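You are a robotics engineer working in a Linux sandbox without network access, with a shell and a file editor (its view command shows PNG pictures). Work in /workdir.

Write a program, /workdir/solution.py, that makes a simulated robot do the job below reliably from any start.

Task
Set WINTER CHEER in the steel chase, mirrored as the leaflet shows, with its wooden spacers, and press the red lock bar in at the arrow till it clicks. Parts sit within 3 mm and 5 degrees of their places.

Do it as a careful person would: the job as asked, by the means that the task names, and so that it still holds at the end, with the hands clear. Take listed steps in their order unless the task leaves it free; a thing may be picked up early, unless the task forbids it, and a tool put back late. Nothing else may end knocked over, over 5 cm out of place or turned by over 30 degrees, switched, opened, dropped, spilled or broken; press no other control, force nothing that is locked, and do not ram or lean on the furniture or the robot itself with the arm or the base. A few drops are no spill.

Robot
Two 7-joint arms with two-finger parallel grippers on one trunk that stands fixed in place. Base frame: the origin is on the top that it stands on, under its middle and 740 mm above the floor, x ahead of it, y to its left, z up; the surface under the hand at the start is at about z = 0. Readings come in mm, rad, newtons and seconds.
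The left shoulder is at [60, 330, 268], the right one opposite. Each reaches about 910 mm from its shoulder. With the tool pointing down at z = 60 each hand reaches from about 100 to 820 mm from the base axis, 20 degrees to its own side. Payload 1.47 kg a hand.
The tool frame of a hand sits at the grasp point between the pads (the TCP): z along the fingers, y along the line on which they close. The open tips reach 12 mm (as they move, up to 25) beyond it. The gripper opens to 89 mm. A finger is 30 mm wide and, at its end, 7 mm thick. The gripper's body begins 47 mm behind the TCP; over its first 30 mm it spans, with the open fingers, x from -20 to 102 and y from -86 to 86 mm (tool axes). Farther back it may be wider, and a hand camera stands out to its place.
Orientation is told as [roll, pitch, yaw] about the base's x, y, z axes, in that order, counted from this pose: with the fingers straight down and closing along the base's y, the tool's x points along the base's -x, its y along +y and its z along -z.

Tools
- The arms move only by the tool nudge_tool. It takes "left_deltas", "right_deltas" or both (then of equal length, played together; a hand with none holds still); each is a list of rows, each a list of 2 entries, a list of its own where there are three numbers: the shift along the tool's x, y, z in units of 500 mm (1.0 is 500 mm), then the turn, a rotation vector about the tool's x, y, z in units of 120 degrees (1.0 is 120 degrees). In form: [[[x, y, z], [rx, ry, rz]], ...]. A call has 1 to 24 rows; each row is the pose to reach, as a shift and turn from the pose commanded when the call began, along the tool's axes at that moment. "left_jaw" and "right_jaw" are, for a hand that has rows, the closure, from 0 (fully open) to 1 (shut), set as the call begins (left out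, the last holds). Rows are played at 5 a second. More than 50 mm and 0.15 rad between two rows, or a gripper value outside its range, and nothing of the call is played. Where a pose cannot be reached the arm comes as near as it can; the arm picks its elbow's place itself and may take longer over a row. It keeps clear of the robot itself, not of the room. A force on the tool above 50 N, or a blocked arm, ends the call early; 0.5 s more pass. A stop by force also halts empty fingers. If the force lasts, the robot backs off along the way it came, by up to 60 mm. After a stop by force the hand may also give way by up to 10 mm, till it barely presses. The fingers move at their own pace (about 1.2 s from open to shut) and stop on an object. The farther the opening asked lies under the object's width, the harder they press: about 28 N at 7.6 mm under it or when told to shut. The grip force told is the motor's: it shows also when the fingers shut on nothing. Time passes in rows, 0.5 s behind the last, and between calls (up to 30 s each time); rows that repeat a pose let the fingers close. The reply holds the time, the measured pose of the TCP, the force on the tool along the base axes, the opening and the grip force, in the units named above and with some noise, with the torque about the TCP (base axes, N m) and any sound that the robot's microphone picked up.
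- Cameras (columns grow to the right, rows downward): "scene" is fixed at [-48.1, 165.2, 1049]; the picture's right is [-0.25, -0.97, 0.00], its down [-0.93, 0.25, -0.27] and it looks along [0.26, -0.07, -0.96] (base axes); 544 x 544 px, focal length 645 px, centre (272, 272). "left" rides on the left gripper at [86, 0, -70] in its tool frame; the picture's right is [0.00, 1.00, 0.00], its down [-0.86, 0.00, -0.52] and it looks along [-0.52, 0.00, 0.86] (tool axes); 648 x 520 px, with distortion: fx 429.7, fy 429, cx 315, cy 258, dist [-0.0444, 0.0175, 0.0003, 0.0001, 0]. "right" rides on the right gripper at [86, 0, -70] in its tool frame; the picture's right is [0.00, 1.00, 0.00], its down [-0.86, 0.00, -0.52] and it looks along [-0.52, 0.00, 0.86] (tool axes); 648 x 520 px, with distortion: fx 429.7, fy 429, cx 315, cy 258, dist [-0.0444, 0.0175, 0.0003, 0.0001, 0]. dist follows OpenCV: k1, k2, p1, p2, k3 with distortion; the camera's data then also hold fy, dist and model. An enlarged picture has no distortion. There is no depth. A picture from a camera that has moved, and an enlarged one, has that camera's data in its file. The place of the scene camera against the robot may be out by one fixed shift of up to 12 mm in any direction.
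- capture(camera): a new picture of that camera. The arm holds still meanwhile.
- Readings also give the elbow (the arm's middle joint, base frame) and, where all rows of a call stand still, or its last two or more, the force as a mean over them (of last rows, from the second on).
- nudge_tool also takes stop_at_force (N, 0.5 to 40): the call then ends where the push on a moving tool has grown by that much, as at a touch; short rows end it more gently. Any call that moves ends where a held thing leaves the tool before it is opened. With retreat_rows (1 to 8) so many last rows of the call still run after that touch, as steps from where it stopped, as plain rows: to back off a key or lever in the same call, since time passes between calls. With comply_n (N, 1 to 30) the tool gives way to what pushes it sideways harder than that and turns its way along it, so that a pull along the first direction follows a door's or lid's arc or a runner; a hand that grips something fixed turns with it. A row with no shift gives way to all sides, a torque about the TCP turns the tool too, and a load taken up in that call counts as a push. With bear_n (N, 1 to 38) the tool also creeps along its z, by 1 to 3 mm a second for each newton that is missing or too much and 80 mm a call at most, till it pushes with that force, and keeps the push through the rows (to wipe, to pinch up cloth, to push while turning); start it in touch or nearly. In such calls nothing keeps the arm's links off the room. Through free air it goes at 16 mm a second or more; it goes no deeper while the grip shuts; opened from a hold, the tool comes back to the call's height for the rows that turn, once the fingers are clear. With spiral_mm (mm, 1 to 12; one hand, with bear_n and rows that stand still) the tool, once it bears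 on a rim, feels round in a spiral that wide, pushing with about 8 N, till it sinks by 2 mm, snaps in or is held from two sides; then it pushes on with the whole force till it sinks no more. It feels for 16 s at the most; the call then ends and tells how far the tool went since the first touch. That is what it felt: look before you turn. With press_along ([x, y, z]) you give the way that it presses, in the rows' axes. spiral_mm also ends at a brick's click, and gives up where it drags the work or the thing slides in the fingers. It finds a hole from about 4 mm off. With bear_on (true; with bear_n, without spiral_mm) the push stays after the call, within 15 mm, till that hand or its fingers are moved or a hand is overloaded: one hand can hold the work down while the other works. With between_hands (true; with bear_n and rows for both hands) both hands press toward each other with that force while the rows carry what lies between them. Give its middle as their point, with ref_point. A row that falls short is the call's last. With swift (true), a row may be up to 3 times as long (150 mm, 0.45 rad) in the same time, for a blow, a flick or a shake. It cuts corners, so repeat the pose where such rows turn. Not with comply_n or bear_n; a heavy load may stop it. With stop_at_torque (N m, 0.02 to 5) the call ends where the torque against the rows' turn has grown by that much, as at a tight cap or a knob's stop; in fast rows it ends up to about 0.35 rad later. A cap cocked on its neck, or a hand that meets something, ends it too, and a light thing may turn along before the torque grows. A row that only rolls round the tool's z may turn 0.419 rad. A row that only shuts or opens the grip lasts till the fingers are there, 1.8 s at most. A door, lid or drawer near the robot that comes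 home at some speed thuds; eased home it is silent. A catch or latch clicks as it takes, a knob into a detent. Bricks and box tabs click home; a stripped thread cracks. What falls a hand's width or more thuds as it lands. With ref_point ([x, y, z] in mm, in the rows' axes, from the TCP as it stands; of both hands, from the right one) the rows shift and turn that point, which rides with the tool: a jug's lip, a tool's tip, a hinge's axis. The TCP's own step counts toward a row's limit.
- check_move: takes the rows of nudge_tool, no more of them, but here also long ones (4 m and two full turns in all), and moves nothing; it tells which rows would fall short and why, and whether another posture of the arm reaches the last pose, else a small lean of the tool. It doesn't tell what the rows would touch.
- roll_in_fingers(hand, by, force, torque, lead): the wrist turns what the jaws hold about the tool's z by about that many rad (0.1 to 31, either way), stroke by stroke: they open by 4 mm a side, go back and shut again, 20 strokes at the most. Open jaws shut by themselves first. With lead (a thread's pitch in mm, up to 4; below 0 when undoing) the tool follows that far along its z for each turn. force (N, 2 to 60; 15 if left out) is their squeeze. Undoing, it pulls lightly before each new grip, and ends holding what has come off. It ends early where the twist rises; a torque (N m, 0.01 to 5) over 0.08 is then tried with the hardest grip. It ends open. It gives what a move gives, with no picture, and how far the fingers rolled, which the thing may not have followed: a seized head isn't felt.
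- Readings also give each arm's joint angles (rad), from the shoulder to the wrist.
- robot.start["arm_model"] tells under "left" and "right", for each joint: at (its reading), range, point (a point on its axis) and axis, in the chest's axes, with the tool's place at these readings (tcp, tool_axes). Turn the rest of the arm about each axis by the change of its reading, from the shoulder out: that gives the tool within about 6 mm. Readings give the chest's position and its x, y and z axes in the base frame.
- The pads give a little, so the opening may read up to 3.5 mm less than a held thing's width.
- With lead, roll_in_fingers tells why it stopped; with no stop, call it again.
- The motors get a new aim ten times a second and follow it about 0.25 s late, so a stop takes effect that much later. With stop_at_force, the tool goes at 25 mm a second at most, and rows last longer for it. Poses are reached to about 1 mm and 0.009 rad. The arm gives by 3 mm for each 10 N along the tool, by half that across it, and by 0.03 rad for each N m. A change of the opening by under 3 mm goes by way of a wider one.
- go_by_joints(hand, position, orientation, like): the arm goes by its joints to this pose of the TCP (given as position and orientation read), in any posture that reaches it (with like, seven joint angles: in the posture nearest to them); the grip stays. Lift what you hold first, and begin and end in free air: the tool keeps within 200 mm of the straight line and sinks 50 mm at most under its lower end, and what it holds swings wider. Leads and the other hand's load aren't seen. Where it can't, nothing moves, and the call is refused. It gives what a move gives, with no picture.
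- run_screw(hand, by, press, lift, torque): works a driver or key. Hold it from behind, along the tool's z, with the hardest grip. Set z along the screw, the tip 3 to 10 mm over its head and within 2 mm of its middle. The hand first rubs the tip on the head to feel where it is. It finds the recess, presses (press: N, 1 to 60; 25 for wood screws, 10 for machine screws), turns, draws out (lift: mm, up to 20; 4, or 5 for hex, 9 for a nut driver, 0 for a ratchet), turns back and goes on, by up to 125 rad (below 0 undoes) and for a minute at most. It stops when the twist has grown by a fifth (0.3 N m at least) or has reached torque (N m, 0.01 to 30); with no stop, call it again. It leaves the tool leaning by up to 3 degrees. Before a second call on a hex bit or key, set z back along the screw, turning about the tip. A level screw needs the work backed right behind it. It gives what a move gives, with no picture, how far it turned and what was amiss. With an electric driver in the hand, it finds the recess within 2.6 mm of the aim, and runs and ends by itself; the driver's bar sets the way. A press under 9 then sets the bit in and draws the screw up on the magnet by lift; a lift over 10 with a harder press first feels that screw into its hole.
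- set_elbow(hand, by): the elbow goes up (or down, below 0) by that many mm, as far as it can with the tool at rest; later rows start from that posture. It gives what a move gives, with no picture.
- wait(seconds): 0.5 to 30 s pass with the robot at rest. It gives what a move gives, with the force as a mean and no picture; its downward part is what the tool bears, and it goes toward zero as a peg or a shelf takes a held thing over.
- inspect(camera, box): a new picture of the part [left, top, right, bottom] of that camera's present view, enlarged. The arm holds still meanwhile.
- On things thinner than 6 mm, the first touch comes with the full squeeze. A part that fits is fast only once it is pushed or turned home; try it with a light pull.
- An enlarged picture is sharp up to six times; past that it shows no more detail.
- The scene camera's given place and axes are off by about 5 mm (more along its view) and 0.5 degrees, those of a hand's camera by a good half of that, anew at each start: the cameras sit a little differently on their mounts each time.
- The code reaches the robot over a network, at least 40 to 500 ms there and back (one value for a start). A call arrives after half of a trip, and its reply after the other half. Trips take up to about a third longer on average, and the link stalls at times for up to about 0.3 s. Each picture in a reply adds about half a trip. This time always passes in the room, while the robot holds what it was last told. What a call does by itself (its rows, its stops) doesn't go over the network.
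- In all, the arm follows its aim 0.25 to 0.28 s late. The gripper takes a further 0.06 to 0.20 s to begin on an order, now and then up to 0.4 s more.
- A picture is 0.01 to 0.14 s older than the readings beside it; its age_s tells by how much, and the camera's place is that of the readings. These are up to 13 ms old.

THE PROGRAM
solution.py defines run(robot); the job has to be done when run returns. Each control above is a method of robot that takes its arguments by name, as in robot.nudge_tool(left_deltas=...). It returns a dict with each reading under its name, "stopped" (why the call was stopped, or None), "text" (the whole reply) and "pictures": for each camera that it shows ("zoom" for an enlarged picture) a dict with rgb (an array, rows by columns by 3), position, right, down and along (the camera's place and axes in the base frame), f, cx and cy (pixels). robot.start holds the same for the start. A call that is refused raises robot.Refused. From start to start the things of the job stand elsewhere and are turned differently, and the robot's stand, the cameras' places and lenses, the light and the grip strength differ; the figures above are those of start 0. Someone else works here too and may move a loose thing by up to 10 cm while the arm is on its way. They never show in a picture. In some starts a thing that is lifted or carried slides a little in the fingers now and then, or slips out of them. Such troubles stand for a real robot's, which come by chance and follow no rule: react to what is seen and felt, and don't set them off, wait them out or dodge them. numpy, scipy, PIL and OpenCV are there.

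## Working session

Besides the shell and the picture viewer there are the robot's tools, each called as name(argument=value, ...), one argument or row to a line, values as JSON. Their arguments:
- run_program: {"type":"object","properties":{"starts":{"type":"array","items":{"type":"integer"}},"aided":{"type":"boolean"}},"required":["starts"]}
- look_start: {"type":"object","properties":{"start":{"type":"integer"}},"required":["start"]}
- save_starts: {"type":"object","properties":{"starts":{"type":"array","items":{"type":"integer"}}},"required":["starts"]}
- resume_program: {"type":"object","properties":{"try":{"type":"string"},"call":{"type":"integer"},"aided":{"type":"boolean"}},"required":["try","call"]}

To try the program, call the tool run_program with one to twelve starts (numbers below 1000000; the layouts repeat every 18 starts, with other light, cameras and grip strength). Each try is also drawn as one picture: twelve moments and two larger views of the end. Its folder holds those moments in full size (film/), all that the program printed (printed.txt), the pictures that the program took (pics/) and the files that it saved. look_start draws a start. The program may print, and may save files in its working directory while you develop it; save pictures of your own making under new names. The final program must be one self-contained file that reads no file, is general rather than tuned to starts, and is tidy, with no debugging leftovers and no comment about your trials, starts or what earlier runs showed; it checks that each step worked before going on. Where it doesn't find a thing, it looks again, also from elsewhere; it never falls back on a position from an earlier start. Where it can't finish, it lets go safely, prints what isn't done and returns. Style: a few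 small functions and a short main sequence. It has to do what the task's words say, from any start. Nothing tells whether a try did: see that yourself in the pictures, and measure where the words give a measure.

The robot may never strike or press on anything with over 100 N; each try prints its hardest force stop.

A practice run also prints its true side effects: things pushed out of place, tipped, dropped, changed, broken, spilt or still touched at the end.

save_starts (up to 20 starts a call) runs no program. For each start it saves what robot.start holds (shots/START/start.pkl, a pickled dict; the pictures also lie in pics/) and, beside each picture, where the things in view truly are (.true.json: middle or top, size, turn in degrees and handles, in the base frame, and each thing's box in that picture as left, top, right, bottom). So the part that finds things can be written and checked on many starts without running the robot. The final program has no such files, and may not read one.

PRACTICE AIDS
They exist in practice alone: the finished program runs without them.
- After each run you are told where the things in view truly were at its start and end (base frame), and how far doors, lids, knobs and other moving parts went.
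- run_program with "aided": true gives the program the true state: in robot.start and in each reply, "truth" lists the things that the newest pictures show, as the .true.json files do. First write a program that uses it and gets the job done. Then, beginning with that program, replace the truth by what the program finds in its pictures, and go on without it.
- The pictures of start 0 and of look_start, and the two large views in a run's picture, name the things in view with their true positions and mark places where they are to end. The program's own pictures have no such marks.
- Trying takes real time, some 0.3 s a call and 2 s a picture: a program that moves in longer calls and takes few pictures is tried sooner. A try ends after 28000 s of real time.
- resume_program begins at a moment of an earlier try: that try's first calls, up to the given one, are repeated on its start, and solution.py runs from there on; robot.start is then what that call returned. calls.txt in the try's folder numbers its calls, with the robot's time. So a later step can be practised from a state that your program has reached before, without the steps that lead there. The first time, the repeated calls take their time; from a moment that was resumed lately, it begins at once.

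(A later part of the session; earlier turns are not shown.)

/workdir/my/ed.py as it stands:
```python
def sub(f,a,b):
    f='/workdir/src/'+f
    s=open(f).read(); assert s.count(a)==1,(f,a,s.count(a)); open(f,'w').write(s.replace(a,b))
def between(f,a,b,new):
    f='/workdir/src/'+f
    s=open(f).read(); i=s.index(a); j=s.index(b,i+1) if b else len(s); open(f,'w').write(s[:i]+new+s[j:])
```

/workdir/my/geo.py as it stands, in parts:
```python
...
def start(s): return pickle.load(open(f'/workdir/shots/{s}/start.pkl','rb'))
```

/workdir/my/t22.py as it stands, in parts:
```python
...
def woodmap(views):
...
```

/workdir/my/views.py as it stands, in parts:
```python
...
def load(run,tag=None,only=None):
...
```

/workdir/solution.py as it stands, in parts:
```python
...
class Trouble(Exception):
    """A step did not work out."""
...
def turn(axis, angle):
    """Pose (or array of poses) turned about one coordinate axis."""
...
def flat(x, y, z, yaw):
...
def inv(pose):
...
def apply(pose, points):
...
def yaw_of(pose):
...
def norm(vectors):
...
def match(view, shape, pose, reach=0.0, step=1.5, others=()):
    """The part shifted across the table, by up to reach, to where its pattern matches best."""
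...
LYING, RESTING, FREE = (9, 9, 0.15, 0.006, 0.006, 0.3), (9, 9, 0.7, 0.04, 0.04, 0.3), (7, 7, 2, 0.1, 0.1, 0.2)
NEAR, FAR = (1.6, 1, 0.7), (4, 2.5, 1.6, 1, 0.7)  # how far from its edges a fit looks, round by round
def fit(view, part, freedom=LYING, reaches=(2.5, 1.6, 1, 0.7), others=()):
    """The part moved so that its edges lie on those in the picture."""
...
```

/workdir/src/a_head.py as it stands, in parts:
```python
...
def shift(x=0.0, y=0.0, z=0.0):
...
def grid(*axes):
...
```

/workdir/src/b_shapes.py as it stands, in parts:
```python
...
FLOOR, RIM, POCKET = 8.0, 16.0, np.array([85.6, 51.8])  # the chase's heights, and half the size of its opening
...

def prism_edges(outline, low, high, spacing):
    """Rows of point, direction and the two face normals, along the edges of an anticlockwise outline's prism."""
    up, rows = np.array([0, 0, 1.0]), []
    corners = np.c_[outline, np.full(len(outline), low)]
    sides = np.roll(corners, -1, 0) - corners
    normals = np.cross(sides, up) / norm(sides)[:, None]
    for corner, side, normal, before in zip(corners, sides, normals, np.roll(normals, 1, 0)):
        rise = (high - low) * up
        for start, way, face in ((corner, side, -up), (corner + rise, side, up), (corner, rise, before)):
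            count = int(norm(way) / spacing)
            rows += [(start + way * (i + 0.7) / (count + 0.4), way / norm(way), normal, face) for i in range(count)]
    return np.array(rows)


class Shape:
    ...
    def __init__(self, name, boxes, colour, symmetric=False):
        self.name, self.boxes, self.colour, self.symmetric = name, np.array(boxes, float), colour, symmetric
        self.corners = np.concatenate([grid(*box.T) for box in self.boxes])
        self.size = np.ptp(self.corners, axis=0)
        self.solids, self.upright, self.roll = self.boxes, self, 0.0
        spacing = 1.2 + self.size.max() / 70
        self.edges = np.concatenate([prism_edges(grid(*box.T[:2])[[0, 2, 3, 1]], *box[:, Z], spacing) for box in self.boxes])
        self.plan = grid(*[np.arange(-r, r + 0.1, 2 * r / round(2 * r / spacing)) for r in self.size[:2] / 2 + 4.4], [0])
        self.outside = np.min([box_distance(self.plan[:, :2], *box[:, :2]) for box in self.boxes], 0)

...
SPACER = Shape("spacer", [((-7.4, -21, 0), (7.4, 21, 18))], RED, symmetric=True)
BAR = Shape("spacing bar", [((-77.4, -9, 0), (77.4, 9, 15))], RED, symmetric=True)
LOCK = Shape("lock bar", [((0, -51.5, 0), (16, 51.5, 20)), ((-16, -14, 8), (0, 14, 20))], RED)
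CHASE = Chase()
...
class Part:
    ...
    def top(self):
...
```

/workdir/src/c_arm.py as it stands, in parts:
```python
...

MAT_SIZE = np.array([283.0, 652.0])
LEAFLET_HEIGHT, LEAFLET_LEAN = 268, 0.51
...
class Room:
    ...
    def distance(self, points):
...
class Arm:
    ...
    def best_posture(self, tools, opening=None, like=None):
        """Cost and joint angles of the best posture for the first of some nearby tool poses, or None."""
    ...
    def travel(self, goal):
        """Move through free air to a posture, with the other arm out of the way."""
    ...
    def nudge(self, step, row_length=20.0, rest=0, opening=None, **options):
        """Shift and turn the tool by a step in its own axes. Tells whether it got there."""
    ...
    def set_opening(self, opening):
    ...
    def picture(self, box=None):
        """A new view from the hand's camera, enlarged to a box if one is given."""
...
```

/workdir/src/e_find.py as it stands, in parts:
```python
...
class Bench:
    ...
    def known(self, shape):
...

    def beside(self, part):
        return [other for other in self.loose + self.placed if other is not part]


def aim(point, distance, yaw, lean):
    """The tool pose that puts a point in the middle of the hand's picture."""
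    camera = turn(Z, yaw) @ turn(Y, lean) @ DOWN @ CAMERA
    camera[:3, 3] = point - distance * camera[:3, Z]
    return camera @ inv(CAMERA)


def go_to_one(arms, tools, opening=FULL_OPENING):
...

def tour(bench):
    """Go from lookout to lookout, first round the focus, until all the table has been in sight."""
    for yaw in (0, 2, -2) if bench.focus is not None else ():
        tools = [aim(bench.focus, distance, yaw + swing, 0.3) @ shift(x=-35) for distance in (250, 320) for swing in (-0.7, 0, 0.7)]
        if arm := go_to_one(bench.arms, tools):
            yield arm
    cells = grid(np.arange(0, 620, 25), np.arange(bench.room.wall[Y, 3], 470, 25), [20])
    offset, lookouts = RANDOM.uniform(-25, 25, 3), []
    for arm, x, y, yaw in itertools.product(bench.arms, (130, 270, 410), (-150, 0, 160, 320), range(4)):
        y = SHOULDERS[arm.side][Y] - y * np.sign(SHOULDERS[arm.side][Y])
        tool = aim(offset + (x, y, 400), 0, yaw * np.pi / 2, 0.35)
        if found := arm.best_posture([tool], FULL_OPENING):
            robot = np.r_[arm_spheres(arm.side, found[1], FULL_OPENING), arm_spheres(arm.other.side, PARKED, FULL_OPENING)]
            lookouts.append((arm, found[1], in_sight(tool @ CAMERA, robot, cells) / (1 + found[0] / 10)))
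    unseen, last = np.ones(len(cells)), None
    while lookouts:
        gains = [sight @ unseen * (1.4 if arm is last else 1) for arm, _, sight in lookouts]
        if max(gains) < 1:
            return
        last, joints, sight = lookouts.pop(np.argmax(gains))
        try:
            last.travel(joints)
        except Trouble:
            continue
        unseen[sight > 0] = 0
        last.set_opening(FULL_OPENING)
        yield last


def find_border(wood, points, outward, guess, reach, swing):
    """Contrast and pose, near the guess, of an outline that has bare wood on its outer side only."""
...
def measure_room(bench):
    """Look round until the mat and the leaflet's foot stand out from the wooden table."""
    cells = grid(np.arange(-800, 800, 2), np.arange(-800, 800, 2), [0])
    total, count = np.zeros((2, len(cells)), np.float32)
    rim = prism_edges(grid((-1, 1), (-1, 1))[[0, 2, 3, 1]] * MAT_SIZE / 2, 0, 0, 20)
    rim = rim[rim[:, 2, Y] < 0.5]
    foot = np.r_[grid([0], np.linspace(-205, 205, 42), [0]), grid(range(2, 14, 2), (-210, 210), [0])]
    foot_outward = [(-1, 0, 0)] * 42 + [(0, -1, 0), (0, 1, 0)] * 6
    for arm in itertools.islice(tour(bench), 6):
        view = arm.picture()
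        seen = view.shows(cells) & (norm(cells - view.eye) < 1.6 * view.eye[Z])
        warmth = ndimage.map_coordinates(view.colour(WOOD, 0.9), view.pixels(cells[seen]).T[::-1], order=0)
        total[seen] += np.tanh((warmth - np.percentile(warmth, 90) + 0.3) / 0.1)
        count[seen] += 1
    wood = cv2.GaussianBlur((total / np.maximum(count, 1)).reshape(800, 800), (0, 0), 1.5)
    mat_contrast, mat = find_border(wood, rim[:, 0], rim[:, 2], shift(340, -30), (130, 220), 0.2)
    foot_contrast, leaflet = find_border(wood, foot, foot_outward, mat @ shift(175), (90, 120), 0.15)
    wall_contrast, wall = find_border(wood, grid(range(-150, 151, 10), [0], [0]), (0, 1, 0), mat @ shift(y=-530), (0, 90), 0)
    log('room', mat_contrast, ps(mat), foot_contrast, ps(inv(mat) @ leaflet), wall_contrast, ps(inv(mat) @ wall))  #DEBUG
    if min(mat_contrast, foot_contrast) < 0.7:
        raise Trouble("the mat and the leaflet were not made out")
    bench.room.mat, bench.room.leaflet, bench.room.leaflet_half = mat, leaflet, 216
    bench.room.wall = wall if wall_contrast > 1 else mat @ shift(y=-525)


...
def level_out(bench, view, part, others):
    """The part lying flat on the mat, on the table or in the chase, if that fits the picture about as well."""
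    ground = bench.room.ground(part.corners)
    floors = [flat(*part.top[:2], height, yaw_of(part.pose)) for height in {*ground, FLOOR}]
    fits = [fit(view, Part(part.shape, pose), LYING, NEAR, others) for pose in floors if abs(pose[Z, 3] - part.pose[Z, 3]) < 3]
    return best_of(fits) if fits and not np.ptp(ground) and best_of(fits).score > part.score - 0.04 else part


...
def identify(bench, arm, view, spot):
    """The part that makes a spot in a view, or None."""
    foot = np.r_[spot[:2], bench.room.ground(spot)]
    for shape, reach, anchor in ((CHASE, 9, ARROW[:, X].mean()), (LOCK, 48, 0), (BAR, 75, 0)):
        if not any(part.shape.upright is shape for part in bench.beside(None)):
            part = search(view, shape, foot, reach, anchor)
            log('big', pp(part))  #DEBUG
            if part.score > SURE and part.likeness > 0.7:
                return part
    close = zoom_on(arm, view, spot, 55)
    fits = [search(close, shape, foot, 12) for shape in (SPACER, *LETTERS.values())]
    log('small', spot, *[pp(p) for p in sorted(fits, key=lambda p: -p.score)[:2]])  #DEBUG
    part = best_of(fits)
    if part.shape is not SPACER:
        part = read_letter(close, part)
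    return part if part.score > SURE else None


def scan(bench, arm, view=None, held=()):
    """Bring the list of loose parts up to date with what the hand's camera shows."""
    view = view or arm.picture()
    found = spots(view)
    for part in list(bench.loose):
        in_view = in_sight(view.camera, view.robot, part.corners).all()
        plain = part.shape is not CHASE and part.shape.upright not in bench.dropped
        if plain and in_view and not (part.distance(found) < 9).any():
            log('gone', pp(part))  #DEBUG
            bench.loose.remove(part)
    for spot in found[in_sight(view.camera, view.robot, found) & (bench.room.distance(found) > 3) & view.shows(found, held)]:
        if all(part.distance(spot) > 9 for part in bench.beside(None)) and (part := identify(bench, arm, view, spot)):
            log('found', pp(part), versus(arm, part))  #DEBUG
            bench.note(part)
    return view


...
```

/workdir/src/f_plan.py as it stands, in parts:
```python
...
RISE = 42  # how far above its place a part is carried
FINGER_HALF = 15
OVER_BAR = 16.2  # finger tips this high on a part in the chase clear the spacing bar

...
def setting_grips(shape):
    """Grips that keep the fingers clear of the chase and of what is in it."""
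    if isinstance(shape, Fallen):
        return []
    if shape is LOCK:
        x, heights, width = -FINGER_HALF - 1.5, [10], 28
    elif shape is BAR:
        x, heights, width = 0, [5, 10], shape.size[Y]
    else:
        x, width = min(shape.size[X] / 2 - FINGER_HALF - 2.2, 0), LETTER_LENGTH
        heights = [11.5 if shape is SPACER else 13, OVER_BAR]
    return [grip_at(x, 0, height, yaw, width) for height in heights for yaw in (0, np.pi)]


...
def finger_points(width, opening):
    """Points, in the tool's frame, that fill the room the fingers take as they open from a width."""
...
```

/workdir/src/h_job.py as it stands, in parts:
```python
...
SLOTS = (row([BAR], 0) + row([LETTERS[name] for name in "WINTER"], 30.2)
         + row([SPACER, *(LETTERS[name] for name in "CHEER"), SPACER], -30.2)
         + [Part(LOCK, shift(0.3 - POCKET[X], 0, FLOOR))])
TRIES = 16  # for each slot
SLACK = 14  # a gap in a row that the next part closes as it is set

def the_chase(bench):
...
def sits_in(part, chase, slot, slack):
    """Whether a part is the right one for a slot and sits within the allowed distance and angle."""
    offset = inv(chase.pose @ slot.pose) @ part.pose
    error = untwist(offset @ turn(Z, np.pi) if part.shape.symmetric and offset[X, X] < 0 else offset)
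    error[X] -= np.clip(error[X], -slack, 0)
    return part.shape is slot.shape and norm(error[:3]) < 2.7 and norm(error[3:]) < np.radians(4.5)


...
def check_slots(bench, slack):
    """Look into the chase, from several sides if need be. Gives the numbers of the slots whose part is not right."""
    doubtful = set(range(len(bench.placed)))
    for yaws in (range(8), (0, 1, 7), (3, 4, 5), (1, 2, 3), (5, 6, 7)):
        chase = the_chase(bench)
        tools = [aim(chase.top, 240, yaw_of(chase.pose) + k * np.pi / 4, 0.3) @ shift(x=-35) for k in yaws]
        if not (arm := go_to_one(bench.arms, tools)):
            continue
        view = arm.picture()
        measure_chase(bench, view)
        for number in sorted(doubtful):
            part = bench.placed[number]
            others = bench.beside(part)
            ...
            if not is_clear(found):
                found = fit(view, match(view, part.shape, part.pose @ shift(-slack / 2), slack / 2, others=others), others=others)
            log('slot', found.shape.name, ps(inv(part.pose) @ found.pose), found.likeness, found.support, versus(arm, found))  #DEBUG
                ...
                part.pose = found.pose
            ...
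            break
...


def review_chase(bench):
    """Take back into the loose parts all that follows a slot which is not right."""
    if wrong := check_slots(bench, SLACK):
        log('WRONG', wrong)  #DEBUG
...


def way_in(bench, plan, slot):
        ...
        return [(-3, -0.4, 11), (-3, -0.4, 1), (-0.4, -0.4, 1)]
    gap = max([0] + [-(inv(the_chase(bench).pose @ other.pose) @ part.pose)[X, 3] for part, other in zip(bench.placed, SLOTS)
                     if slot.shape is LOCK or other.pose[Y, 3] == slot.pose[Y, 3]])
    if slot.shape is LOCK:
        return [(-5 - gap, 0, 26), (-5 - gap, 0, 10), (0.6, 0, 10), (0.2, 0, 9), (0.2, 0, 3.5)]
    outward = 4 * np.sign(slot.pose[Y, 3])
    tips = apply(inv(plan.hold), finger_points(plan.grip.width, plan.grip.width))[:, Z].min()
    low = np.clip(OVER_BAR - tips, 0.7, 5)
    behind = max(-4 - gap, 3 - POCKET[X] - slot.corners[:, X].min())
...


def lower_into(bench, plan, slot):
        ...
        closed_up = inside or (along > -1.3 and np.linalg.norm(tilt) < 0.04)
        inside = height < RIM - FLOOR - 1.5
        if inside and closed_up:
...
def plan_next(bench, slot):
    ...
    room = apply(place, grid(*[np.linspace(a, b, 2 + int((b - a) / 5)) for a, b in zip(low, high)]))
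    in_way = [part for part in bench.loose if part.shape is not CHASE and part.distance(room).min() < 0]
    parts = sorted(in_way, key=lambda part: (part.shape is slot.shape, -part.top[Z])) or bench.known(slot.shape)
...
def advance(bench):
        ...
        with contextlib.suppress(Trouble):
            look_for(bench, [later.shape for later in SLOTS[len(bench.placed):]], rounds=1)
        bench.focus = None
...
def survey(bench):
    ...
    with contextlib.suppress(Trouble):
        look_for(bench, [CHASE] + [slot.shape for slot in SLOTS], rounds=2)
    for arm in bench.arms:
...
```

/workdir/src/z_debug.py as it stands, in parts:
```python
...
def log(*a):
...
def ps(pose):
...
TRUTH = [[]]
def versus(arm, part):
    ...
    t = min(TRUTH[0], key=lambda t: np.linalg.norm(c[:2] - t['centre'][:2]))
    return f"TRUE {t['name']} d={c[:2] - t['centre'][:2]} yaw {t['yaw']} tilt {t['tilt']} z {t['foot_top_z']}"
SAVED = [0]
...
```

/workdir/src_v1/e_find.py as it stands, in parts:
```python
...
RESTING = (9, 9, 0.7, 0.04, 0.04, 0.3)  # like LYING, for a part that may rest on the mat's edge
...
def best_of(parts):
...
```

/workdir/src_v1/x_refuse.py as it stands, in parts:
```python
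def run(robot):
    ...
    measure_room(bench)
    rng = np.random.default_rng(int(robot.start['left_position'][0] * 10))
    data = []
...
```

View /workdir/my/a.png

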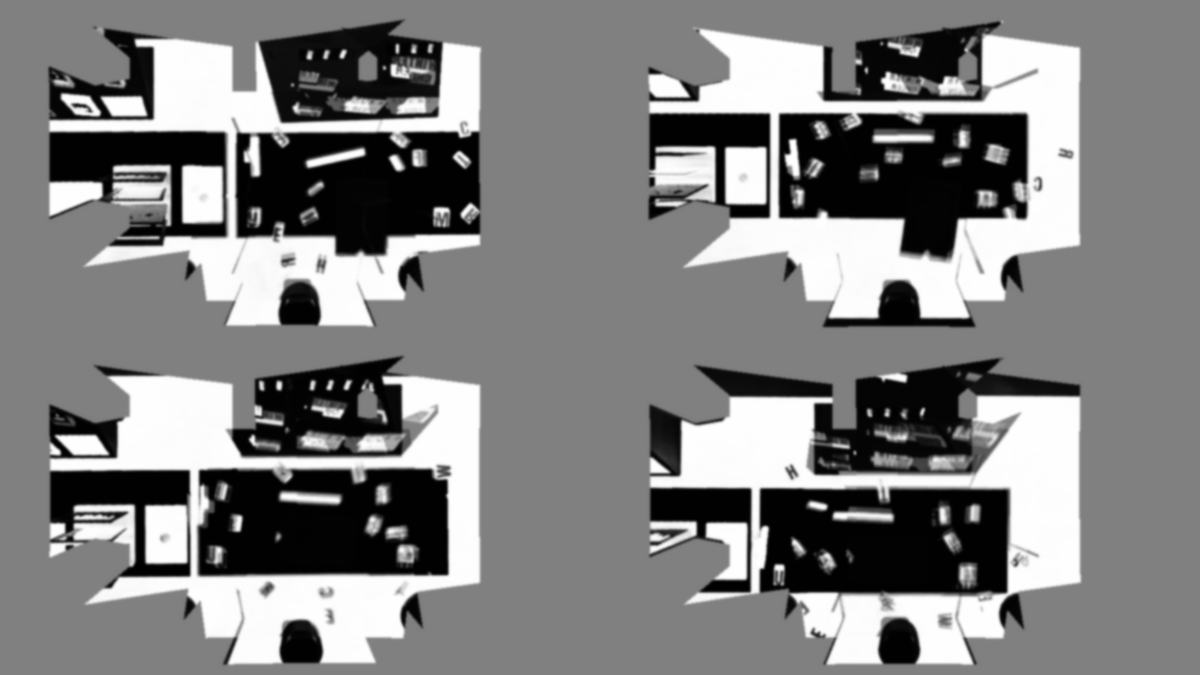

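View /workdir/shots/14/pics/000_scene.png

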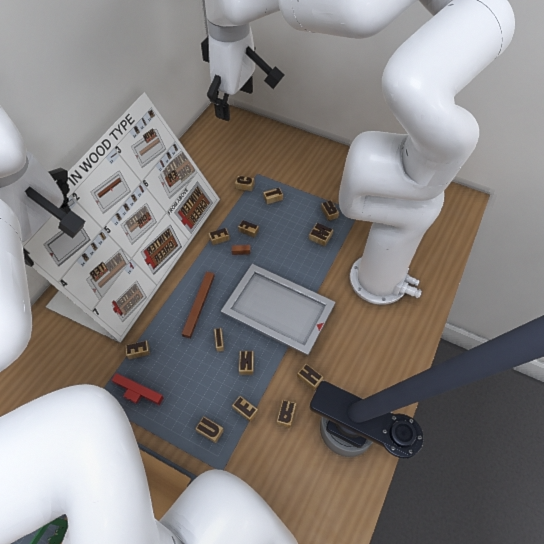

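```bash
cd /workdir/my; cat > t23.py <<'E'
from t22 import *
import glob,os
rim = prism_edges(grid((-1, 1), (-1, 1))[[0, 2, 3, 1]] * MAT_SIZE / 2, 0, 0, 20)
for r in sorted(glob.glob('/workdir/runs/01[67]*')):
    wood=woodmap(load(os.path.basename(r),only=range(1,7)))
    c,m=find_border(wood, rim[:, 0], rim[:, 2], shift(340, -30), (130, 220), 0.2)
    sides=[]
    for n in ((1,0,0),(-1,0,0),(0,1,0),(0,-1,0)):
        k=rim[rim[:,2]@n>.5]; sides.append(find_border(wood,k[:,0],k[:,2],m,(0,0),0)[0])
    print(r[-11:],round(c,2),ps(m),np.array(sides))
E
python3 t23.py;  awk '$1>=515 && $1<=560' ../runs/017_start5/log.txt | grep -v "view\|slot" | cut -c1-200 | head -30
```

```text
/016_start0 1.11 (357.0 50.0 0.0 / 0.0 0.0 0.0) [1.39 1.19 1.43 0.  ]
016_start10 0.9 (255.0 35.0 0.0 / 0.0 0.0 -0.6) [1.12 0.86 0.23 1.16]
/016_start4 1.24 (357.0 -13.0 0.0 / 0.0 0.0 0.0) [1.4  1.18 0.98 1.25]
/017_start0 1.11 (357.0 50.0 0.0 / 0.0 0.0 0.0) [1.4  1.18 1.42 0.  ]
/017_start1 1.1 (306.0 -7.0 0.0 / 0.0 0.0 0.0) [1.33 1.12 1.51 0.12]
017_start13 0.99 (357.0 -4.0 0.0 / 0.0 0.0 0.0) [ 1.2   1.    1.58 -0.07]
017_start14 0.92 (306.0 -157.0 0.0 / 0.0 0.0 0.6) [1.25 0.51 1.39 0.6 ]
/017_start5 1.06 (306.0 -70.0 0.0 / 0.0 0.0 0.0) [1.06 1.24 0.23 1.46]
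/017_start6 1.07 (357.0 -7.0 0.0 / 0.0 0.0 0.0) [1.   1.29 1.41 0.41]
515 nudge left 637.1 [-0.62  0.35 25.35] -> (382.5 -26.7 53.9 / 180.0 0.0 0.1) err [-0.74 -0.03  0.6 ] F [ 0.2 -1.  -0.3] w 58.1 0.1 
516 confirm spacer(393.1 -26.5 -0.1 / 0.0 -0.2 0.0) 0.95 0.97; TRUE spacing block d=[-0.88 -0.55] yaw 0.0 tilt 0 z [0.0, 18.0]
516 nudge left 638.4 [-0.01 -0.11  3.04] -> (383.4 -26.8 50.3 / 180.0 0.0 0.1) err [ 0.16 -0.24  0.04] F [ 0.3 -0.1  0.2] w 58.1 0.0 
517 nudge left 640.0 [-0.05  0.   15.  ] -> (383.6 -26.8 36.3 / 180.0 0.0 0.1) err [ 0.36 -0.24  1.04] F [ 0.5 -0.7  0. ] w 58.1 0.0 
518 nudge left 641.6 [0. 0. 0.] -> (383.5 -26.8 36.3 / 180.0 0.0 0.1) err [ 0.26 -0.24  1.04] F [ 0.4 -0.1  0.4] w 41.6 19.1 
520 nudge left 643.1 [  0.13  -0.01 -42.  ] -> (384.2 -26.5 78.1 / 180.0 0.0 0.1) err [0.96 0.06 0.84] F [ 0.4 -0.4  0.3] w 41.6 19.0 
521 in hand spacer(394.5 -26.6 41.2 / -0.0 -2.3 -0.0) 0.94 0.91; change (0.7 -0.3 -0.5 / -0.1 -2.1 -0.1)
522 leg left 644.3 (384.3 -26.1 86.4 / 180.0 -0.1 0.1) off 0.0 err [0.38 0.43 0.38] w 41.6 
523 leg left 645.6 (334.4 -3.8 84.1 / -179.5 0.0 -32.6) off 0.02 err [0.29 0.34 0.17] w 32.0 
524 leg left 646.4 (334.6 -3.9 83.9 / -179.5 0.1 -32.5) off 0.55 err [ 51.17 -20.94   2.38] w 32.0 stopped (left hand): the held thing left the tool; the commanded pose is now the measured one
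524 TROUBLE stopped (left hand): the held thing left the tool; the commanded pose is now the measured one
525 nudge left 648.1 [0. 0. 0.] -> (334.6 -3.9 83.8 / -179.5 0.1 -32.5) err [ 0.   0.  -0.1] F [-1.  -0.3  1. ] w 48.7 0.1 
526 nudge left 649.3 [  0.   0. -20.] -> (334.9 -4.6 104.3 / -179.5 0.1 -32.5) err [ 0.38 -0.54  0.4 ] F [-0.1  0.1  0.2] w 48.7 0.0 
526 TROUBLE2 stopped (left hand): the held thing left the tool; the commanded pose is now the measured one
527 leg left 650.6 (235.6 -13.9 145.8 / 180.0 -17.2 -50.5) off 0.01 err [-0.13 -0.38 -0.3 ] w 48.7 
528 nudge left 652.2 [0. 0. 0.] -> (235.7 -13.9 145.7 / 179.9 -17.1 -50.5) err [-0.03 -0.38 -0.4 ] F [-0.5  0.4 -0.1] w 88.9 0.1 
529 chase chase(259.9 -41.7 -0.3 / 0.2 -0.0 -95.4) 0.94 0.89; change (-0.5 0.5 -0.1 / 0.3 -0.1 0.0) TRUE steel chase d=[0.84 0.34] yaw -96.0 tilt 0 z [0.0, 16.0]
532 leg left 656.0 (357.6 2.8 228.0 / 180.0 -17.4 -140.0) off 0.13 err [0.55 0.53 0.05] w 88.9 
533 nudge left 656.7 [0. 0. 0.] -> (357.2 1.7 228.6 / 180.0 -17.2 -140.0) err [ 0.15 -0.57  0.65] F [-0.3  0.4  0.1] w 88.9 0.0 
536 small [364.01 -27.57  19.  ] spacer(367.2 -20.1 0.0 / -1.1 1.1 164.6) 0.95 0.93; I(375.8 -29.8 0.1 / 0.1 -0.5 164.7) 0.53 0.33;
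536 found spacer(367.2 -20.1 0.0 / -1.1 1.1 164.6) 0.95 0.93; TRUE spacing block d=[-0.01 -0.2 ] yaw -16.0 tilt 0 z [0.0, 18.0]
536 PLAN spacer(367.2 -20.1 0.0 / -1.1 1.1 164.6) 0.95 0.93; right (-9.8 0.0 35.4 / 180.0 0.0 180.0) 1.34 direct
537 nudge right 659.7 [0. 0. 0.] -> (447.0 -295.5 621.7 / 174.3 -12.3 1.1) err [ 0.33 -0.2  -0.17] F [0.1 0.1 0.1] w 58.2 0.0 
539 leg left 661.7 (493.5 127.6 429.5 / 177.3 -8.2 -74.6) off 0.46 err [-0.36 -0.03  0.01] w 88.9 
541 leg left 663.7 (446.8 294.6 622.5 / -174.5 -12.3 -1.2) off 0.02 err [ 0.13 -0.7   0.63] w 88.9 
542 leg right 665.4 (552.2 -129.2 353.9 / 178.2 -7.6 -8.2) off 0.03 err [ 0.43  0.15 -0.47] w 58.2 
544 leg right 667.0 (375.3 -22.8 77.8 / -179.0 -1.4 -15.1) off 0.01 err [-0.5   0.36  0.2 ] w 58.2 
545 confirm spacer(366.3 -19.6 -0.0 / 0.0 -0.2 164.7) 0.94 0.97; TRUE spacing block d=[-0.69  0.37] yaw -16.0 tilt 0 z [0.0, 18.0]
546 nudge right 668.8 [-0.69 -0.45 24.28] -> (376.1 -22.2 54.1 / -179.9 0.3 -15.1) err [0.26 0.02 0.77] F [ 1.  -0.6 -0.9] w 58.2 0.1 
548 confirm spacer*[18. 42. 15.](375.8 -9.5 8.3 / -6.0 2.9 175.3) 0.00 0.74; TRUE letter e block d=[82.37  3.76] yaw -95.0 tilt 0 z [8.0, 31.0]
```

```bash
cd /workdir; awk '$1>=384 && $1<=660' runs/017_start1/log.txt | grep -E "found|dropped|gone|TROUBLE|PLAN" | cut -c1-210 | head -24; echo ...; awk '$1>=1535' runs/017_start1/log.txt | grep -E "found|dropped|gone|TROUBLE|PLAN|confirm" | cut -c1-210 | head -12
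```

```text
387 gone I(303.4 -44.1 7.9 / -0.2 -0.0 -91.2) 0.00 0.00;
388 found spacing bar(271.9 -13.5 1.1 / -2.7 -2.0 87.9) 0.95 0.84; TRUE spacing bar d=[ 0.59 -0.77] yaw 88.0 tilt 0 z [8.0, 23.0]
463 TROUBLE2 the spacing bar cannot be gripped where it lies
469 found spacing bar(272.1 -13.5 1.0 / -3.2 -2.5 87.9) 0.94 0.67; TRUE spacing bar d=[ 0.66 -0.78] yaw 88.0 tilt 0 z [8.0, 23.0]
558 TROUBLE2 the spacing bar cannot be gripped where it lies
649 dropped? spacing bar(269.9 -6.6 21.9 / -4.4 1.7 87.6) 0.93 0.89; spacing bar(269.9 -6.7 21.8 / -4.3 1.4 87.7) 0.93 0.88; spacing bar(269.6 -6.5 22.5 / 3.3 -1.0 -92.2) 0.93 0.87; spacing bar(269.7 -6.6 22.3 
649 found dropped spacing bar(269.9 -6.6 21.9 / -4.4 1.7 87.6) 0.93 0.89; TRUE steel chase d=[-4.66 -0.38] yaw -91.0 tilt 0 z [0.0, 16.0]
...
1535 TROUBLE the spacing bar does not go in
1555 TROUBLE2 the spacing bar does not go in
1560 PLAN spacing bar(305.7 -302.4 1.9 / 0.1 -1.0 -0.3) 0.91 0.97; right (0.0 -0.0 35.3 / 180.0 0.0 -0.0) 0.86 direct
1570 confirm spacing bar(305.7 -302.6 0.1 / -0.0 -0.0 -0.1) 0.91 1.00; TRUE spacing bar d=[-0.3  -0.58] yaw 180.0 tilt 0 z [0.0, 15.0]
1573 confirm spacing bar(305.9 -302.7 0.1 / -0.0 -0.0 -0.1) 0.89 1.00; TRUE spacing bar d=[-0.1  -0.66] yaw 180.0 tilt 0 z [0.0, 15.0]
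1639 TROUBLE the spacing bar does not go in
1658 TROUBLE2 the spacing bar does not go in
1662 PLAN spacing bar(305.0 -302.6 1.4 / -0.1 -0.4 0.1) 0.91 0.97; left (-0.0 0.0 30.3 / 180.0 0.0 180.0) 1.27 direct
1672 confirm spacing bar(305.6 -302.6 0.1 / -0.0 0.2 -0.1) 0.87 1.00; TRUE spacing bar d=[ 0.62 -0.56] yaw 180.0 tilt 0 z [0.0, 15.0]
1675 confirm spacing bar(305.0 -302.1 -0.0 / 0.0 0.6 -0.0) 0.87 0.99; TRUE spacing bar d=[ 0.11 -0.08] yaw 180.0 tilt 0 z [0.0, 15.0]
1733 TROUBLE the spacing bar does not go in
1751 TROUBLE2 the spacing bar does not go in
```

```bash
cd /workdir; awk '$1>=1751' runs/017_start1/log.txt | grep -E "found|dropped|gone|TROUBLE |PLAN|confirm" | cut -c1-210 | head -24; cd my; cat > t23.py <<'E'
from t22 import *
import glob,os
rim = prism_edges(grid((-1, 1), (-1, 1))[[0, 2, 3, 1]] * MAT_SIZE / 2, 0, 0, 20)
for r in sorted(glob.glob('/workdir/runs/01[267]*')):
    wood=woodmap(load(os.path.basename(r),only=range(1,7)))
    c,m=find_border(wood, rim[:, 0], rim[:, 2], shift(340, -30), (130, 220), 0.02)
    sides=[]
    for n in ((1,0,0),(-1,0,0),(0,1,0),(0,-1,0)):
        k=rim[rim[:,2]@n>.5]; 
        ds=np.arange(-20,21); cs=[find_border(wood,k[:,0]+d*k[:,2],k[:,2],m,(0,0),0)[0] for d in ds]
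        sides.append(ds[np.argmax(cs)] if max(cs)>.8 else np.nan)
    print(r[-11:],round(c,2),ps(m),np.array(sides), MAT_SIZE+np.reshape(sides,(2,2)).sum(1))
E
python3 t23.py
```

```text
1755 PLAN spacing bar(349.7 -302.5 1.0 / 0.4 0.9 0.1) 0.91 0.97; right (-0.0 0.0 35.3 / 180.0 0.0 180.0) 2.21 direct
1765 confirm spacing bar(348.8 -302.9 -0.0 / 0.0 0.4 0.2) 0.92 0.99; TRUE spacing bar d=[-1.17  0.1 ] yaw 180.0 tilt 0 z [0.0, 15.0]
1767 confirm spacing bar(349.3 -302.5 0.0 / -0.0 0.4 0.2) 0.90 1.00; TRUE spacing bar d=[-0.6   0.46] yaw 180.0 tilt 0 z [0.0, 15.0]
1782 TROUBLE the right arm cannot go there: it found no way there; nothing moved
1794 TROUBLE2 the right arm cannot go there: it found no way there; nothing moved
1798 PLAN spacing bar(350.7 -300.9 0.6 / 0.2 0.4 -179.9) 0.91 0.97; right (-0.0 0.0 35.3 / 180.0 0.0 180.0) 3.5 direct
1801 confirm spacing bar(350.8 -301.2 0.0 / 0.0 0.1 -179.9) 0.93 0.98; TRUE spacing bar d=[ 0.79 -0.23] yaw 0.0 tilt 0 z [0.0, 15.0]
1804 confirm spacing bar(350.4 -300.8 0.0 / 0.0 0.3 -179.9) 0.91 0.98; TRUE spacing bar d=[0.37 0.24] yaw 0.0 tilt 0 z [0.0, 15.0]
1856 TROUBLE the spacing bar does not go in
1874 PLAN spacing bar(307.2 -302.5 0.6 / 0.4 0.6 -180.0) 0.91 0.97; right (0.0 -0.0 30.3 / 180.0 0.0 -0.0) 3.45 direct
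1879 confirm spacing bar(305.7 -302.1 0.0 / -0.0 -0.4 -180.0) 0.89 1.00; TRUE spacing bar d=[-0.25 -0.13] yaw 0.0 tilt 0 z [0.0, 15.0]
1882 confirm spacing bar(305.6 -302.1 0.3 / -0.1 -0.8 -179.9) 0.98 1.00; TRUE spacing bar d=[-0.3  -0.09] yaw 0.0 tilt 0 z [0.0, 15.0]
1888 TROUBLE the spacing bar is not seen in the fingers
1899 found spacing bar(304.0 -319.1 -0.7 / 2.4 -1.2 1.7) 0.94 0.75; TRUE spacing bar d=[-1.19  0.55] yaw 1.0 tilt 90 z [0.0, 18.0]
1990 PLAN spacing bar(304.0 -319.1 -0.7 / 2.4 -1.2 1.7) 0.94 0.75; right (0.0 -0.0 30.3 / 180.0 0.0 -0.0) 0.86 direct
1998 confirm spacing bar*[ 15. 155.  18.](304.3 -318.7 -1.1 / 0.2 -4.5 91.5) 0.96 0.96; TRUE spacing bar d=[-0.61  0.61] yaw 1.0 tilt 90 z [0.0, 18.0]
1998 TROUBLE the spacing bar was taken for something else
/012_start0 1.15 (357.0 35.0 0.0 / 0.0 0.0 0.0) [ 1  0 15  1] [284. 668.]
/012_start1 1.12 (306.0 -10.0 0.0 / 0.0 0.0 0.0) [-1 -2  4  4] [280. 660.]
012_start10 0.86 (255.0 38.0 0.0 / 0.0 0.0 -0.6) [-2 -4  9  0] [277. 661.]
012_start14 0.95 (306.0 -160.0 0.0 / 0.0 0.0 0.6) [-2 -4  3  1] [277. 656.]
/012_start2 1.22 (357.0 44.0 0.0 / 0.0 0.0 0.0) [-1 -1  2 10] [281. 664.]
/012_start4 1.28 (357.0 -13.0 0.0 / 0.0 0.0 0.0) [-1 -2  3  1] [280. 656.]
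/016_start0 1.11 (357.0 50.0 0.0 / 0.0 0.0 0.0) [ 1  1  0 16] [285. 668.]
016_start10 0.9 (255.0 35.0 0.0 / 0.0 0.0 -0.6) [-1 -3 12 -2] [279. 662.]
/016_start4 1.24 (357.0 -13.0 0.0 / 0.0 0.0 0.0) [-1 -2  3  3] [280. 658.]
/017_start0 1.11 (357.0 50.0 0.0 / 0.0 0.0 0.0) [ 1  1  0 16] [285. 668.]
/017_start1 1.1 (306.0 -7.0 0.0 / 0.0 0.0 0.0) [-1 -2  1  9] [280. 662.]
017_start13 0.99 (357.0 -4.0 0.0 / 0.0 0.0 0.0) [-2 -1  0 12] [280. 664.]
017_start14 0.92 (306.0 -157.0 0.0 / 0.0 0.0 0.6) [-1. -6.  0. nan] [276.  nan]
/017_start5 1.06 (306.0 -70.0 0.0 / 0.0 0.0 0.0) [ 1 -1 14  0] [283. 666.]
/017_start6 1.07 (357.0 -7.0 0.0 / 0.0 0.0 0.0) [-2  0  1  7] [281. 660.]
```

```bash
cd /workdir/my; python3 - <<'E'
from ed import *
sub('c_arm.py',"MAT_SIZE = np.array([283.0, 652.0])","MAT_SIZE = np.array([281.0, 662.0])")
sub('e_find.py',"    rim = rim[rim[:, 2, Y] < 0.5]\n","")
sub('e_find.py',"def tour(bench):","def tour(bench, beyond_wall=0):")
sub('e_find.py',"np.arange(bench.room.wall[Y, 3], 470, 25)","np.arange(bench.room.wall[Y, 3] - beyond_wall, 470, 25)")
sub('e_find.py',"itertools.islice(tour(bench), 6)","itertools.islice(tour(bench, beyond_wall=150), 7)")
sub('e_find.py',"mat @ shift(175), (90, 120), 0.15)","mat @ shift(175), (90, 90), 0.15)")
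sub('f_plan.py',"OVER_BAR = 16.2  # finger tips this high on a part in the chase clear the spacing bar","OVER_BAR = 17.6  # finger tips this high above the chase's floor clear the spacing bar")
sub('f_plan.py',"heights = [11.5 if shape is SPACER else 13, OVER_BAR]","heights = [12.2] if shape is SPACER else [13.3, OVER_BAR - 1.2]")
sub('h_job.py',"low = np.clip(OVER_BAR - tips, 0.7, 5)","low = np.clip(OVER_BAR - tips, 0.7, 5.3)")
sub('h_job.py',"inside = height < RIM - FLOOR - 1.5","inside = height < RIM - FLOOR - 1.3")
sub('b_shapes.py',"def prism_edges(outline, low, high, spacing):","def prism_edges(outline, low, high, spacing, least=0):")
sub('b_shapes.py',"count = int(norm(way) / spacing)","count = max(int(norm(way) / spacing), least)")
sub('b_shapes.py',"*box[:, Z], spacing) for box","*box[:, Z], spacing, 9) for box")
sub('h_job.py',"SLACK = 14  # a gap in a row that the next part closes as it is set","SLACK = np.array([14, 8])  # gaps along and across a row that later parts close as they are set")
sub('h_job.py',"    error[X] -= np.clip(error[X], -slack, 0)\n","    error[:2] -= np.clip(error[:2], -slack, slack)\n")
sub('h_job.py',"match(view, part.shape, part.pose @ shift(-slack / 2), slack / 2, others=others)","match(view, part.shape, part.pose @ shift(-SLACK[X] / 2), SLACK[Y], others=others)")
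sub('h_job.py',"if wrong := check_slots(bench, SLACK):","if wrong := check_slots(bench, SLACK * (1, len(bench.placed) < len(SLOTS) - 2)):")
between('h_job.py',"    gap = max([0]","    if slot.shape is LOCK:\n        return [(-5","""    to_chase = inv(the_chase(bench).pose)
    gap = max([0] + [other.pose[X, 3] - (to_chase @ part.pose)[X, 3] for part, other in zip(bench.placed, SLOTS)
                     if slot.shape is LOCK or other.pose[Y, 3] == slot.pose[Y, 3]])
""")
sub('h_job.py',"    outward = 4 * np.sign(slot.pose[Y, 3])\n","""    side = np.sign(slot.pose[Y, 3])
    outward = side * (3.5 + max((side * apply(to_chase, bench.placed[0].corners)[:, Y]).max() - BAR.size[Y] / 2, 0))
""")
sub('e_find.py','''    def beside(self, part):
        return [other for other in self.loose + self.placed if other is not part]
''','''    def beside(self, part):
        return [other for other in self.loose + self.placed if other is not part]

    def ground(self, points):
        """Height of the table, the mat or the chase's floor under points."""
        height = self.room.ground(points)
        for chase in self.known(CHASE):
            local = apply(inv(chase.pose), points) * (1, 1, 0) + (0, 0, FLOOR)
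            height = np.where((abs(local[..., :2]) < POCKET + 4).all(-1), apply(chase.pose, local)[..., Z].round(), height)
        return height
''')
sub('e_find.py',"""    ground = bench.room.ground(part.corners)
    floors = [flat(*part.top[:2], height, yaw_of(part.pose)) for height in {*ground, FLOOR}]
    fits = [fit(view, Part(part.shape, pose), LYING, NEAR, others) for pose in floors if abs(pose[Z, 3] - part.pose[Z, 3]) < 3]
    return best_of(fits) if fits and not np.ptp(ground) and best_of(fits).score > part.score - 0.04 else part
""","""    ground = (bench.room if part.shape is CHASE else bench).ground(part.corners)
    if np.ptp(ground) or abs(ground[0] - part.pose[Z, 3]) > 4:
        return part
    level = fit(view, Part(part.shape, flat(*part.top[:2], ground[0], yaw_of(part.pose))), others=others)
    return level if level.score > part.score - 0.04 else part
""")
sub('e_find.py',"foot = np.r_[spot[:2], bench.room.ground(spot)]","foot = np.r_[spot[:2], bench.ground(spot)]")
sub('e_find.py',"""        if plain and in_view and not (part.distance(found) < 9).any():
""","""        if plain and in_view and not (part.distance(found) < 9).any() and fit(view, part, RESTING, FAR).score < 0.6:
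""")
sub('h_job.py',"""    in_way = [""","""    grip = setting_grips(slot.shape)[-1]
    room = np.r_[room, apply(place @ shift(z=4) @ grip.pose, finger_points(grip.width, grip.width + 7))]
    in_way = [""")
E
cat > ../src/x_chaos.py <<'E'

CHAOS = {}
_carry = carry
def carry(plan, target):
    arm = plan.arm
    rng = CHAOS.setdefault('rng', np.random.default_rng(int(abs(arm.robot.start['left_position'][0]) * 10) + CHAOS_SEED))
    n = CHAOS.get(plan.part.shape.name, 0)
    if n < 1 and not plan.part.shape.roll and rng.random() < CHAOS_P:
        CHAOS[plan.part.shape.name] = n + 1
        goal = shift(z=RISE) @ target @ inv(plan.hold)
        way = (goal - arm.tool)[:3, 3] * (1, 1, 0)
        u = rng.uniform(*CHAOS_U)
        tilt = rng.uniform(-1, 1) * CHAOS_TILT
        there = shift(*way * u) @ shift(z=12 * abs(tilt)) @ arm.tool @ shift(z=30) @ turn(Y, tilt) @ shift(z=-30)
        found = arm.best_posture([there], like=arm.joints)
        if found:
            arm.travel(found[1])
            step = there[:3, :3].T @ (way / norm(way) * rng.uniform(5, 50))
            arm.nudge(np.r_[step, 0, 0, 0], row_length=norm(step) / 3, opening=plan.grip.width + 12)
            arm.set_opening(max(plan.grip.width - 10, 0))
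            v = arm.picture()
            t = min(TRUTH[0], key=lambda t: np.linalg.norm(np.array(t['centre'][:2]) - arm.tool[:2, 3]) + 1000 * (plan.part.shape.name.lower().replace('spacer', 'spacing block') not in t['name'].replace('letter ', '').replace(' block', '') .replace('spacing', 'spacing block').replace('block bar', 'bar').split('|')), default={})
            log('CHAOS', plan.part.shape.name, 'u', u, 'tilt', tilt, {k: t.get(k) for k in ('name', 'centre', 'yaw', 'tilt', 'foot_top_z')})
            raise Trouble('chaos')
    return _carry(plan, target)
E
cat > ../src/mkc.sh <<'E'
#!/bin/bash
# mkc.sh P U0 U1 TILT SEED
cd /workdir/src; ./build.sh [a-w]_*.py z_debug.py x_chaos.py; cd ..; echo "CHAOS_P, CHAOS_U, CHAOS_TILT, CHAOS_SEED = $1, ($2, $3), $4, $5" >> solution.py; python3 -c "import solution"
E
chmod +x ../src/mkc.sh; ../src/mkc.sh 0.6 0.1 0.5 1.0 0
```

```text
(no output)
```

```bash
cd /workdir/my; python3 - <<'E'
from ed import *
sub('h_job.py',"if part.shape is not CHASE and part.distance(room).min() < 0]","if part.shape.upright in NEEDED and part.distance(room).min() < 0]")
sub('h_job.py',"TRIES = 16","NEEDED = [slot.shape for slot in SLOTS]\nTRIES = 16")
sub('h_job.py',"[later.shape for later in SLOTS[len(bench.placed):]]","NEEDED[len(bench.placed):]")
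sub('h_job.py',"[CHASE] + [slot.shape for slot in SLOTS]","[CHASE] + NEEDED")
E
../src/mkc.sh 0.5 0.1 0.5 1.0 0
```

```text
(no output)
```

run_program(
  starts=[7,8,11,14],
  aided=true,
)

```text
start 7: the program ran to its end; ended at 1593 s after 1075 calls; force stops 0; side effects: none; picture: runs/018_start7/film.png
truly, at the start (base frame, mm): steel chase middle [270.0, -60.0, 8.0], turned -89.0 degrees; letter w block middle [306.0, -301.0, 12.0], turned 132.0 degrees; letter i block middle [412.0, 153.0, 12.0], turned 51.0 degrees; letter n block middle [61.0, -169.0, 10.0], turned 63.0 degrees; letter t block middle [424.0, -169.0, 12.0], turned -90.0 degrees; letter e block middle [171.0, 266.0, 12.0], turned 112.0 degrees; letter r block middle [224.0, -363.0, 12.0], turned -163.0 degrees; spacing block middle [442.0, 2.0, 9.0], turned -70.0 degrees; letter c block middle [435.0, -50.0, 12.0], turned -175.0 degrees; letter h block middle [191.0, 83.0, 12.0], turned 0.0 degrees; letter e block middle [362.0, 83.0, 12.0], turned -8.0 degrees; letter e block middle [467.0, -356.0, 11.0], turned 127.0 degrees; letter r block middle [152.0, -173.0, 11.0], turned -110.0 degrees; spacing block middle [284.0, -236.0, 9.0], turned -66.0 degrees; spacing bar middle [386.0, -50.0, 8.0], turned -95.0 degrees; lock bar middle [341.0, 200.0, 10.0], turned -19.0 degrees
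truly, at the end (base frame, mm): steel chase middle [270.0, -60.0, 8.0], turned -89.0 degrees; letter w block middle [302.0, -125.0, 20.0], turned -89.0 degrees; letter i block middle [301.0, -98.0, 20.0], turned 91.0 degrees; letter n block middle [301.0, -77.0, 20.0], turned -89.0 degrees; letter t block middle [301.0, -52.0, 20.0], turned -89.0 degrees; letter e block middle [240.0, -68.0, 20.0], turned -89.0 degrees; letter r block middle [240.0, -21.0, 20.0], turned -89.0 degrees; spacing block middle [241.0, -139.0, 17.0], turned 91.0 degrees; letter c block middle [240.0, -119.0, 20.0], turned -89.0 degrees; letter h block middle [241.0, -93.0, 20.0], turned -89.0 degrees; letter e block middle [301.0, -29.0, 20.0], turned -89.0 degrees; letter e block middle [240.0, -46.0, 20.0], turned -89.0 degrees; letter r block middle [300.0, -4.0, 20.0], turned -89.0 degrees; spacing block middle [239.0, 1.0, 15.0], turned 90.0 degrees; spacing bar middle [271.0, -68.0, 16.0], turned 91.0 degrees; lock bar middle [269.0, 26.0, 18.0], turned -89.0 degrees

start 8: the program ran to its end; ended at 867 s after 623 calls; force stops 0; side effects: none; picture: runs/018_start8/film.png
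truly, at the start (base frame, mm): steel chase middle [275.0, -9.0, 8.0], turned -89.0 degrees; letter w block middle [321.0, -326.0, 12.0], turned -42.0 degrees; letter i block middle [272.0, 212.0, 12.0], turned -174.0 degrees; letter n block middle [129.0, -9.0, 10.0], turned 52.0 degrees; letter t block middle [183.0, -162.0, 10.0], turned 124.0 degrees; letter e block middle [119.0, 64.0, 10.0], turned 177.0 degrees; letter r block middle [495.0, -356.0, 11.0], turned 165.0 degrees; spacing block middle [52.0, 106.0, 7.0], turned 142.0 degrees; letter c block middle [401.0, -260.0, 12.0], turned 111.0 degrees; letter h block middle [444.0, -114.0, 12.0], turned -177.0 degrees; letter e block middle [357.0, 286.0, 12.0], turned -122.0 degrees; letter e block middle [541.0, -298.0, 10.0], turned 84.0 degrees; letter r block middle [534.0, 282.0, 10.0], turned -58.0 degrees; spacing block middle [301.0, -155.0, 9.0], turned -26.0 degrees; spacing bar middle [458.0, 5.0, 8.0], turned 61.0 degrees; lock bar middle [327.0, 182.0, 10.0], turned -10.0 degrees
truly, at the end (base frame, mm): steel chase middle [275.0, -9.0, 8.0], turned -89.0 degrees; letter w block middle [307.0, -74.0, 20.0], turned -89.0 degrees; letter i block middle [307.0, -46.0, 20.0], turned -89.0 degrees; letter n block middle [306.0, -26.0, 20.0], turned 91.0 degrees; letter t block middle [306.0, -1.0, 20.0], turned -89.0 degrees; letter e block middle [245.0, -16.0, 20.0], turned -89.0 degrees; letter r block middle [305.0, 47.0, 20.0], turned -89.0 degrees; spacing block middle [244.0, 52.0, 17.0], turned -89.0 degrees; letter c block middle [246.0, -67.0, 20.0], turned -89.0 degrees; letter h block middle [245.0, -41.0, 20.0], turned -89.0 degrees; letter e block middle [305.0, 23.0, 20.0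], turned -89.0 degrees; letter e block middle [245.0, 6.0, 20.0], turned -89.0 degrees; letter r block middle [244.0, 32.0, 20.0], turned -89.0 degrees; spacing block middle [247.0, -88.0, 17.0], turned 91.0 degrees; spacing bar middle [276.0, -17.0, 16.0], turned -89.0 degrees; lock bar middle [273.0, 77.0, 18.0], turned -89.0 degrees

start 11: the program ran to its end; ended at 2169 s after 989 calls; force stops 0; side effects: none; picture: runs/018_start11/film.png
truly, at the start (base frame, mm): steel chase middle [351.0, 3.0, 8.0], turned -89.0 degrees; letter i block middle [281.0, 161.0, 12.0], turned 77.0 degrees; letter n block middle [375.0, -444.0, 10.0], turned -92.0 degrees; letter t block middle [197.0, -294.0, 10.0], turned -27.0 degrees; letter e block middle [421.0, 307.0, 12.0], turned 24.0 degrees; letter r block middle [427.0, -218.0, 12.0], turned -164.0 degrees; spacing block middle [137.0, 88.0, 7.0], turned -27.0 degrees; letter c block middle [284.0, -315.0, 12.0], turned -147.0 degrees; letter h block middle [467.0, -87.0, 12.0], turned 38.0 degrees; letter e block middle [347.0, 169.0, 12.0], turned 150.0 degrees; letter e block middle [363.0, -343.0, 11.0], turned -126.0 degrees; letter r block middle [127.0, -6.0, 10.0], turned -75.0 degrees; spacing block middle [152.0, -207.0, 7.0], turned 113.0 degrees; spacing bar middle [443.0, 197.0, 8.0], turned -56.0 degrees; lock bar middle [336.0, 262.0, 10.0], turned 15.0 degrees; letter f block middle [428.0, -167.0, 12.0], turned -89.0 degrees
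truly, at the end (base frame, mm): steel chase middle [351.0, 3.0, 8.0], turned -89.0 degrees; letter w block middle [383.0, -62.0, 20.0], turned -89.0 degrees; letter i block middle [382.0, -34.0, 20.0], turned -89.0 degrees; letter n block middle [382.0, -14.0, 20.0], turned -89.0 degrees; letter t block middle [381.0, 12.0, 20.0], turned -89.0 degrees; letter e block middle [321.0, 18.0, 20.0], turned -89.0 degrees; letter r block middle [380.0, 60.0, 20.0], turned -89.0 degrees; spacing block middle [322.0, -76.0, 17.0], turned 91.0 degrees; letter c block middle [322.0, -55.0, 20.0], turned -89.0 degrees; letter h block middle [321.0, -29.0, 20.0], turned -89.0 degrees; letter e block middle [321.0, -4.0, 20.0], turned -89.0 degrees; letter e block middle [381.0, 36.0, 20.0], turned -89.0 degrees; letter r block middle [320.0, 43.0, 20.0], turned -89.0 degrees; spacing block middle [320.0, 65.0, 17.0], turned -88.0 degrees; spacing bar middle [352.0, -5.0, 16.0], turned 91.0 degrees; lock bar middle [356.0, 241.0, 16.0], turned 14.0 degrees
Not done: the lock bar cannot be gripped where it lies. Still to be set and locked: lock bar.

start 14: the program ran to its end; ended at 1801 s after 1114 calls; force stops 0; side effects: none; picture: runs/018_start14/film.png
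truly, at the start (base frame, mm): steel chase middle [223.0, -163.0, 7.0], turned -1.0 degrees; letter i block middle [297.0, -43.0, 12.0], turned 36.0 degrees; letter n block middle [224.0, -25.0, 12.0], turned -153.0 degrees; letter t block middle [372.0, -432.0, 12.0], turned 138.0 degrees; letter e block middle [429.0, 50.0, 12.0], turned -49.0 degrees; letter r block middle [231.0, -454.0, 12.0], turned 49.0 degrees; spacing block middle [365.0, -257.0, 9.0], turned -60.0 degrees; letter c block middle [454.0, -437.0, 11.0], turned 102.0 degrees; letter h block middle [101.0, -56.0, 10.0], turned -103.0 degrees; letter e block middle [183.0, 56.0, 12.0], turned 79.0 degrees; letter e block middle [427.0, -266.0, 12.0], turned -41.0 degrees; letter r block middle [111.0, 29.0, 10.0], turned 12.0 degrees; spacing bar middle [377.0, -95.0, 8.0], turned 102.0 degrees; lock bar middle [382.0, 124.0, 10.0], turned -88.0 degrees; leaflet middle [576.0, -156.0, 131.0], turned -88.0 degrees; letter f block middle [378.0, -316.0, 12.0], turned -89.0 degrees
truly, at the end (base frame, mm): steel chase middle [223.0, -163.0, 7.0], turned -1.0 degrees; letter w block middle [289.0, -133.0, 20.0], turned -1.0 degrees; letter i block middle [262.0, -133.0, 19.0], turned -1.0 degrees; letter n block middle [241.0, -133.0, 19.0], turned -1.0 degrees; letter t block middle [216.0, -133.0, 19.0], turned -1.0 degrees; letter e block middle [226.0, -193.0, 19.0], turned -1.0 degrees; letter r block middle [229.0, -459.0, 12.0], turned 46.0 degrees; spacing block middle [299.0, -195.0, 15.0], turned -1.0 degrees; letter c block middle [277.0, -194.0, 19.0], turned -1.0 degrees; letter h block middle [251.0, -194.0, 19.0], turned -1.0 degrees; letter e block middle [192.0, -132.0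, 18.0], turned -1.0 degrees; letter e block middle [471.0, -264.0, 12.0], turned -180.0 degrees; letter r block middle [167.0, -132.0, 18.0], turned -1.0 degrees; spacing block middle [42.0, -462.0, 7.0], turned 65.0 degrees; spacing bar middle [230.0, -163.0, 15.0], turned -1.0 degrees; lock bar middle [382.0, 124.0, 10.0], turned -88.0 degrees
Not done: the E cannot be gripped where it lies. Still to be set and locked: E, R, spacer, lock bar.
```

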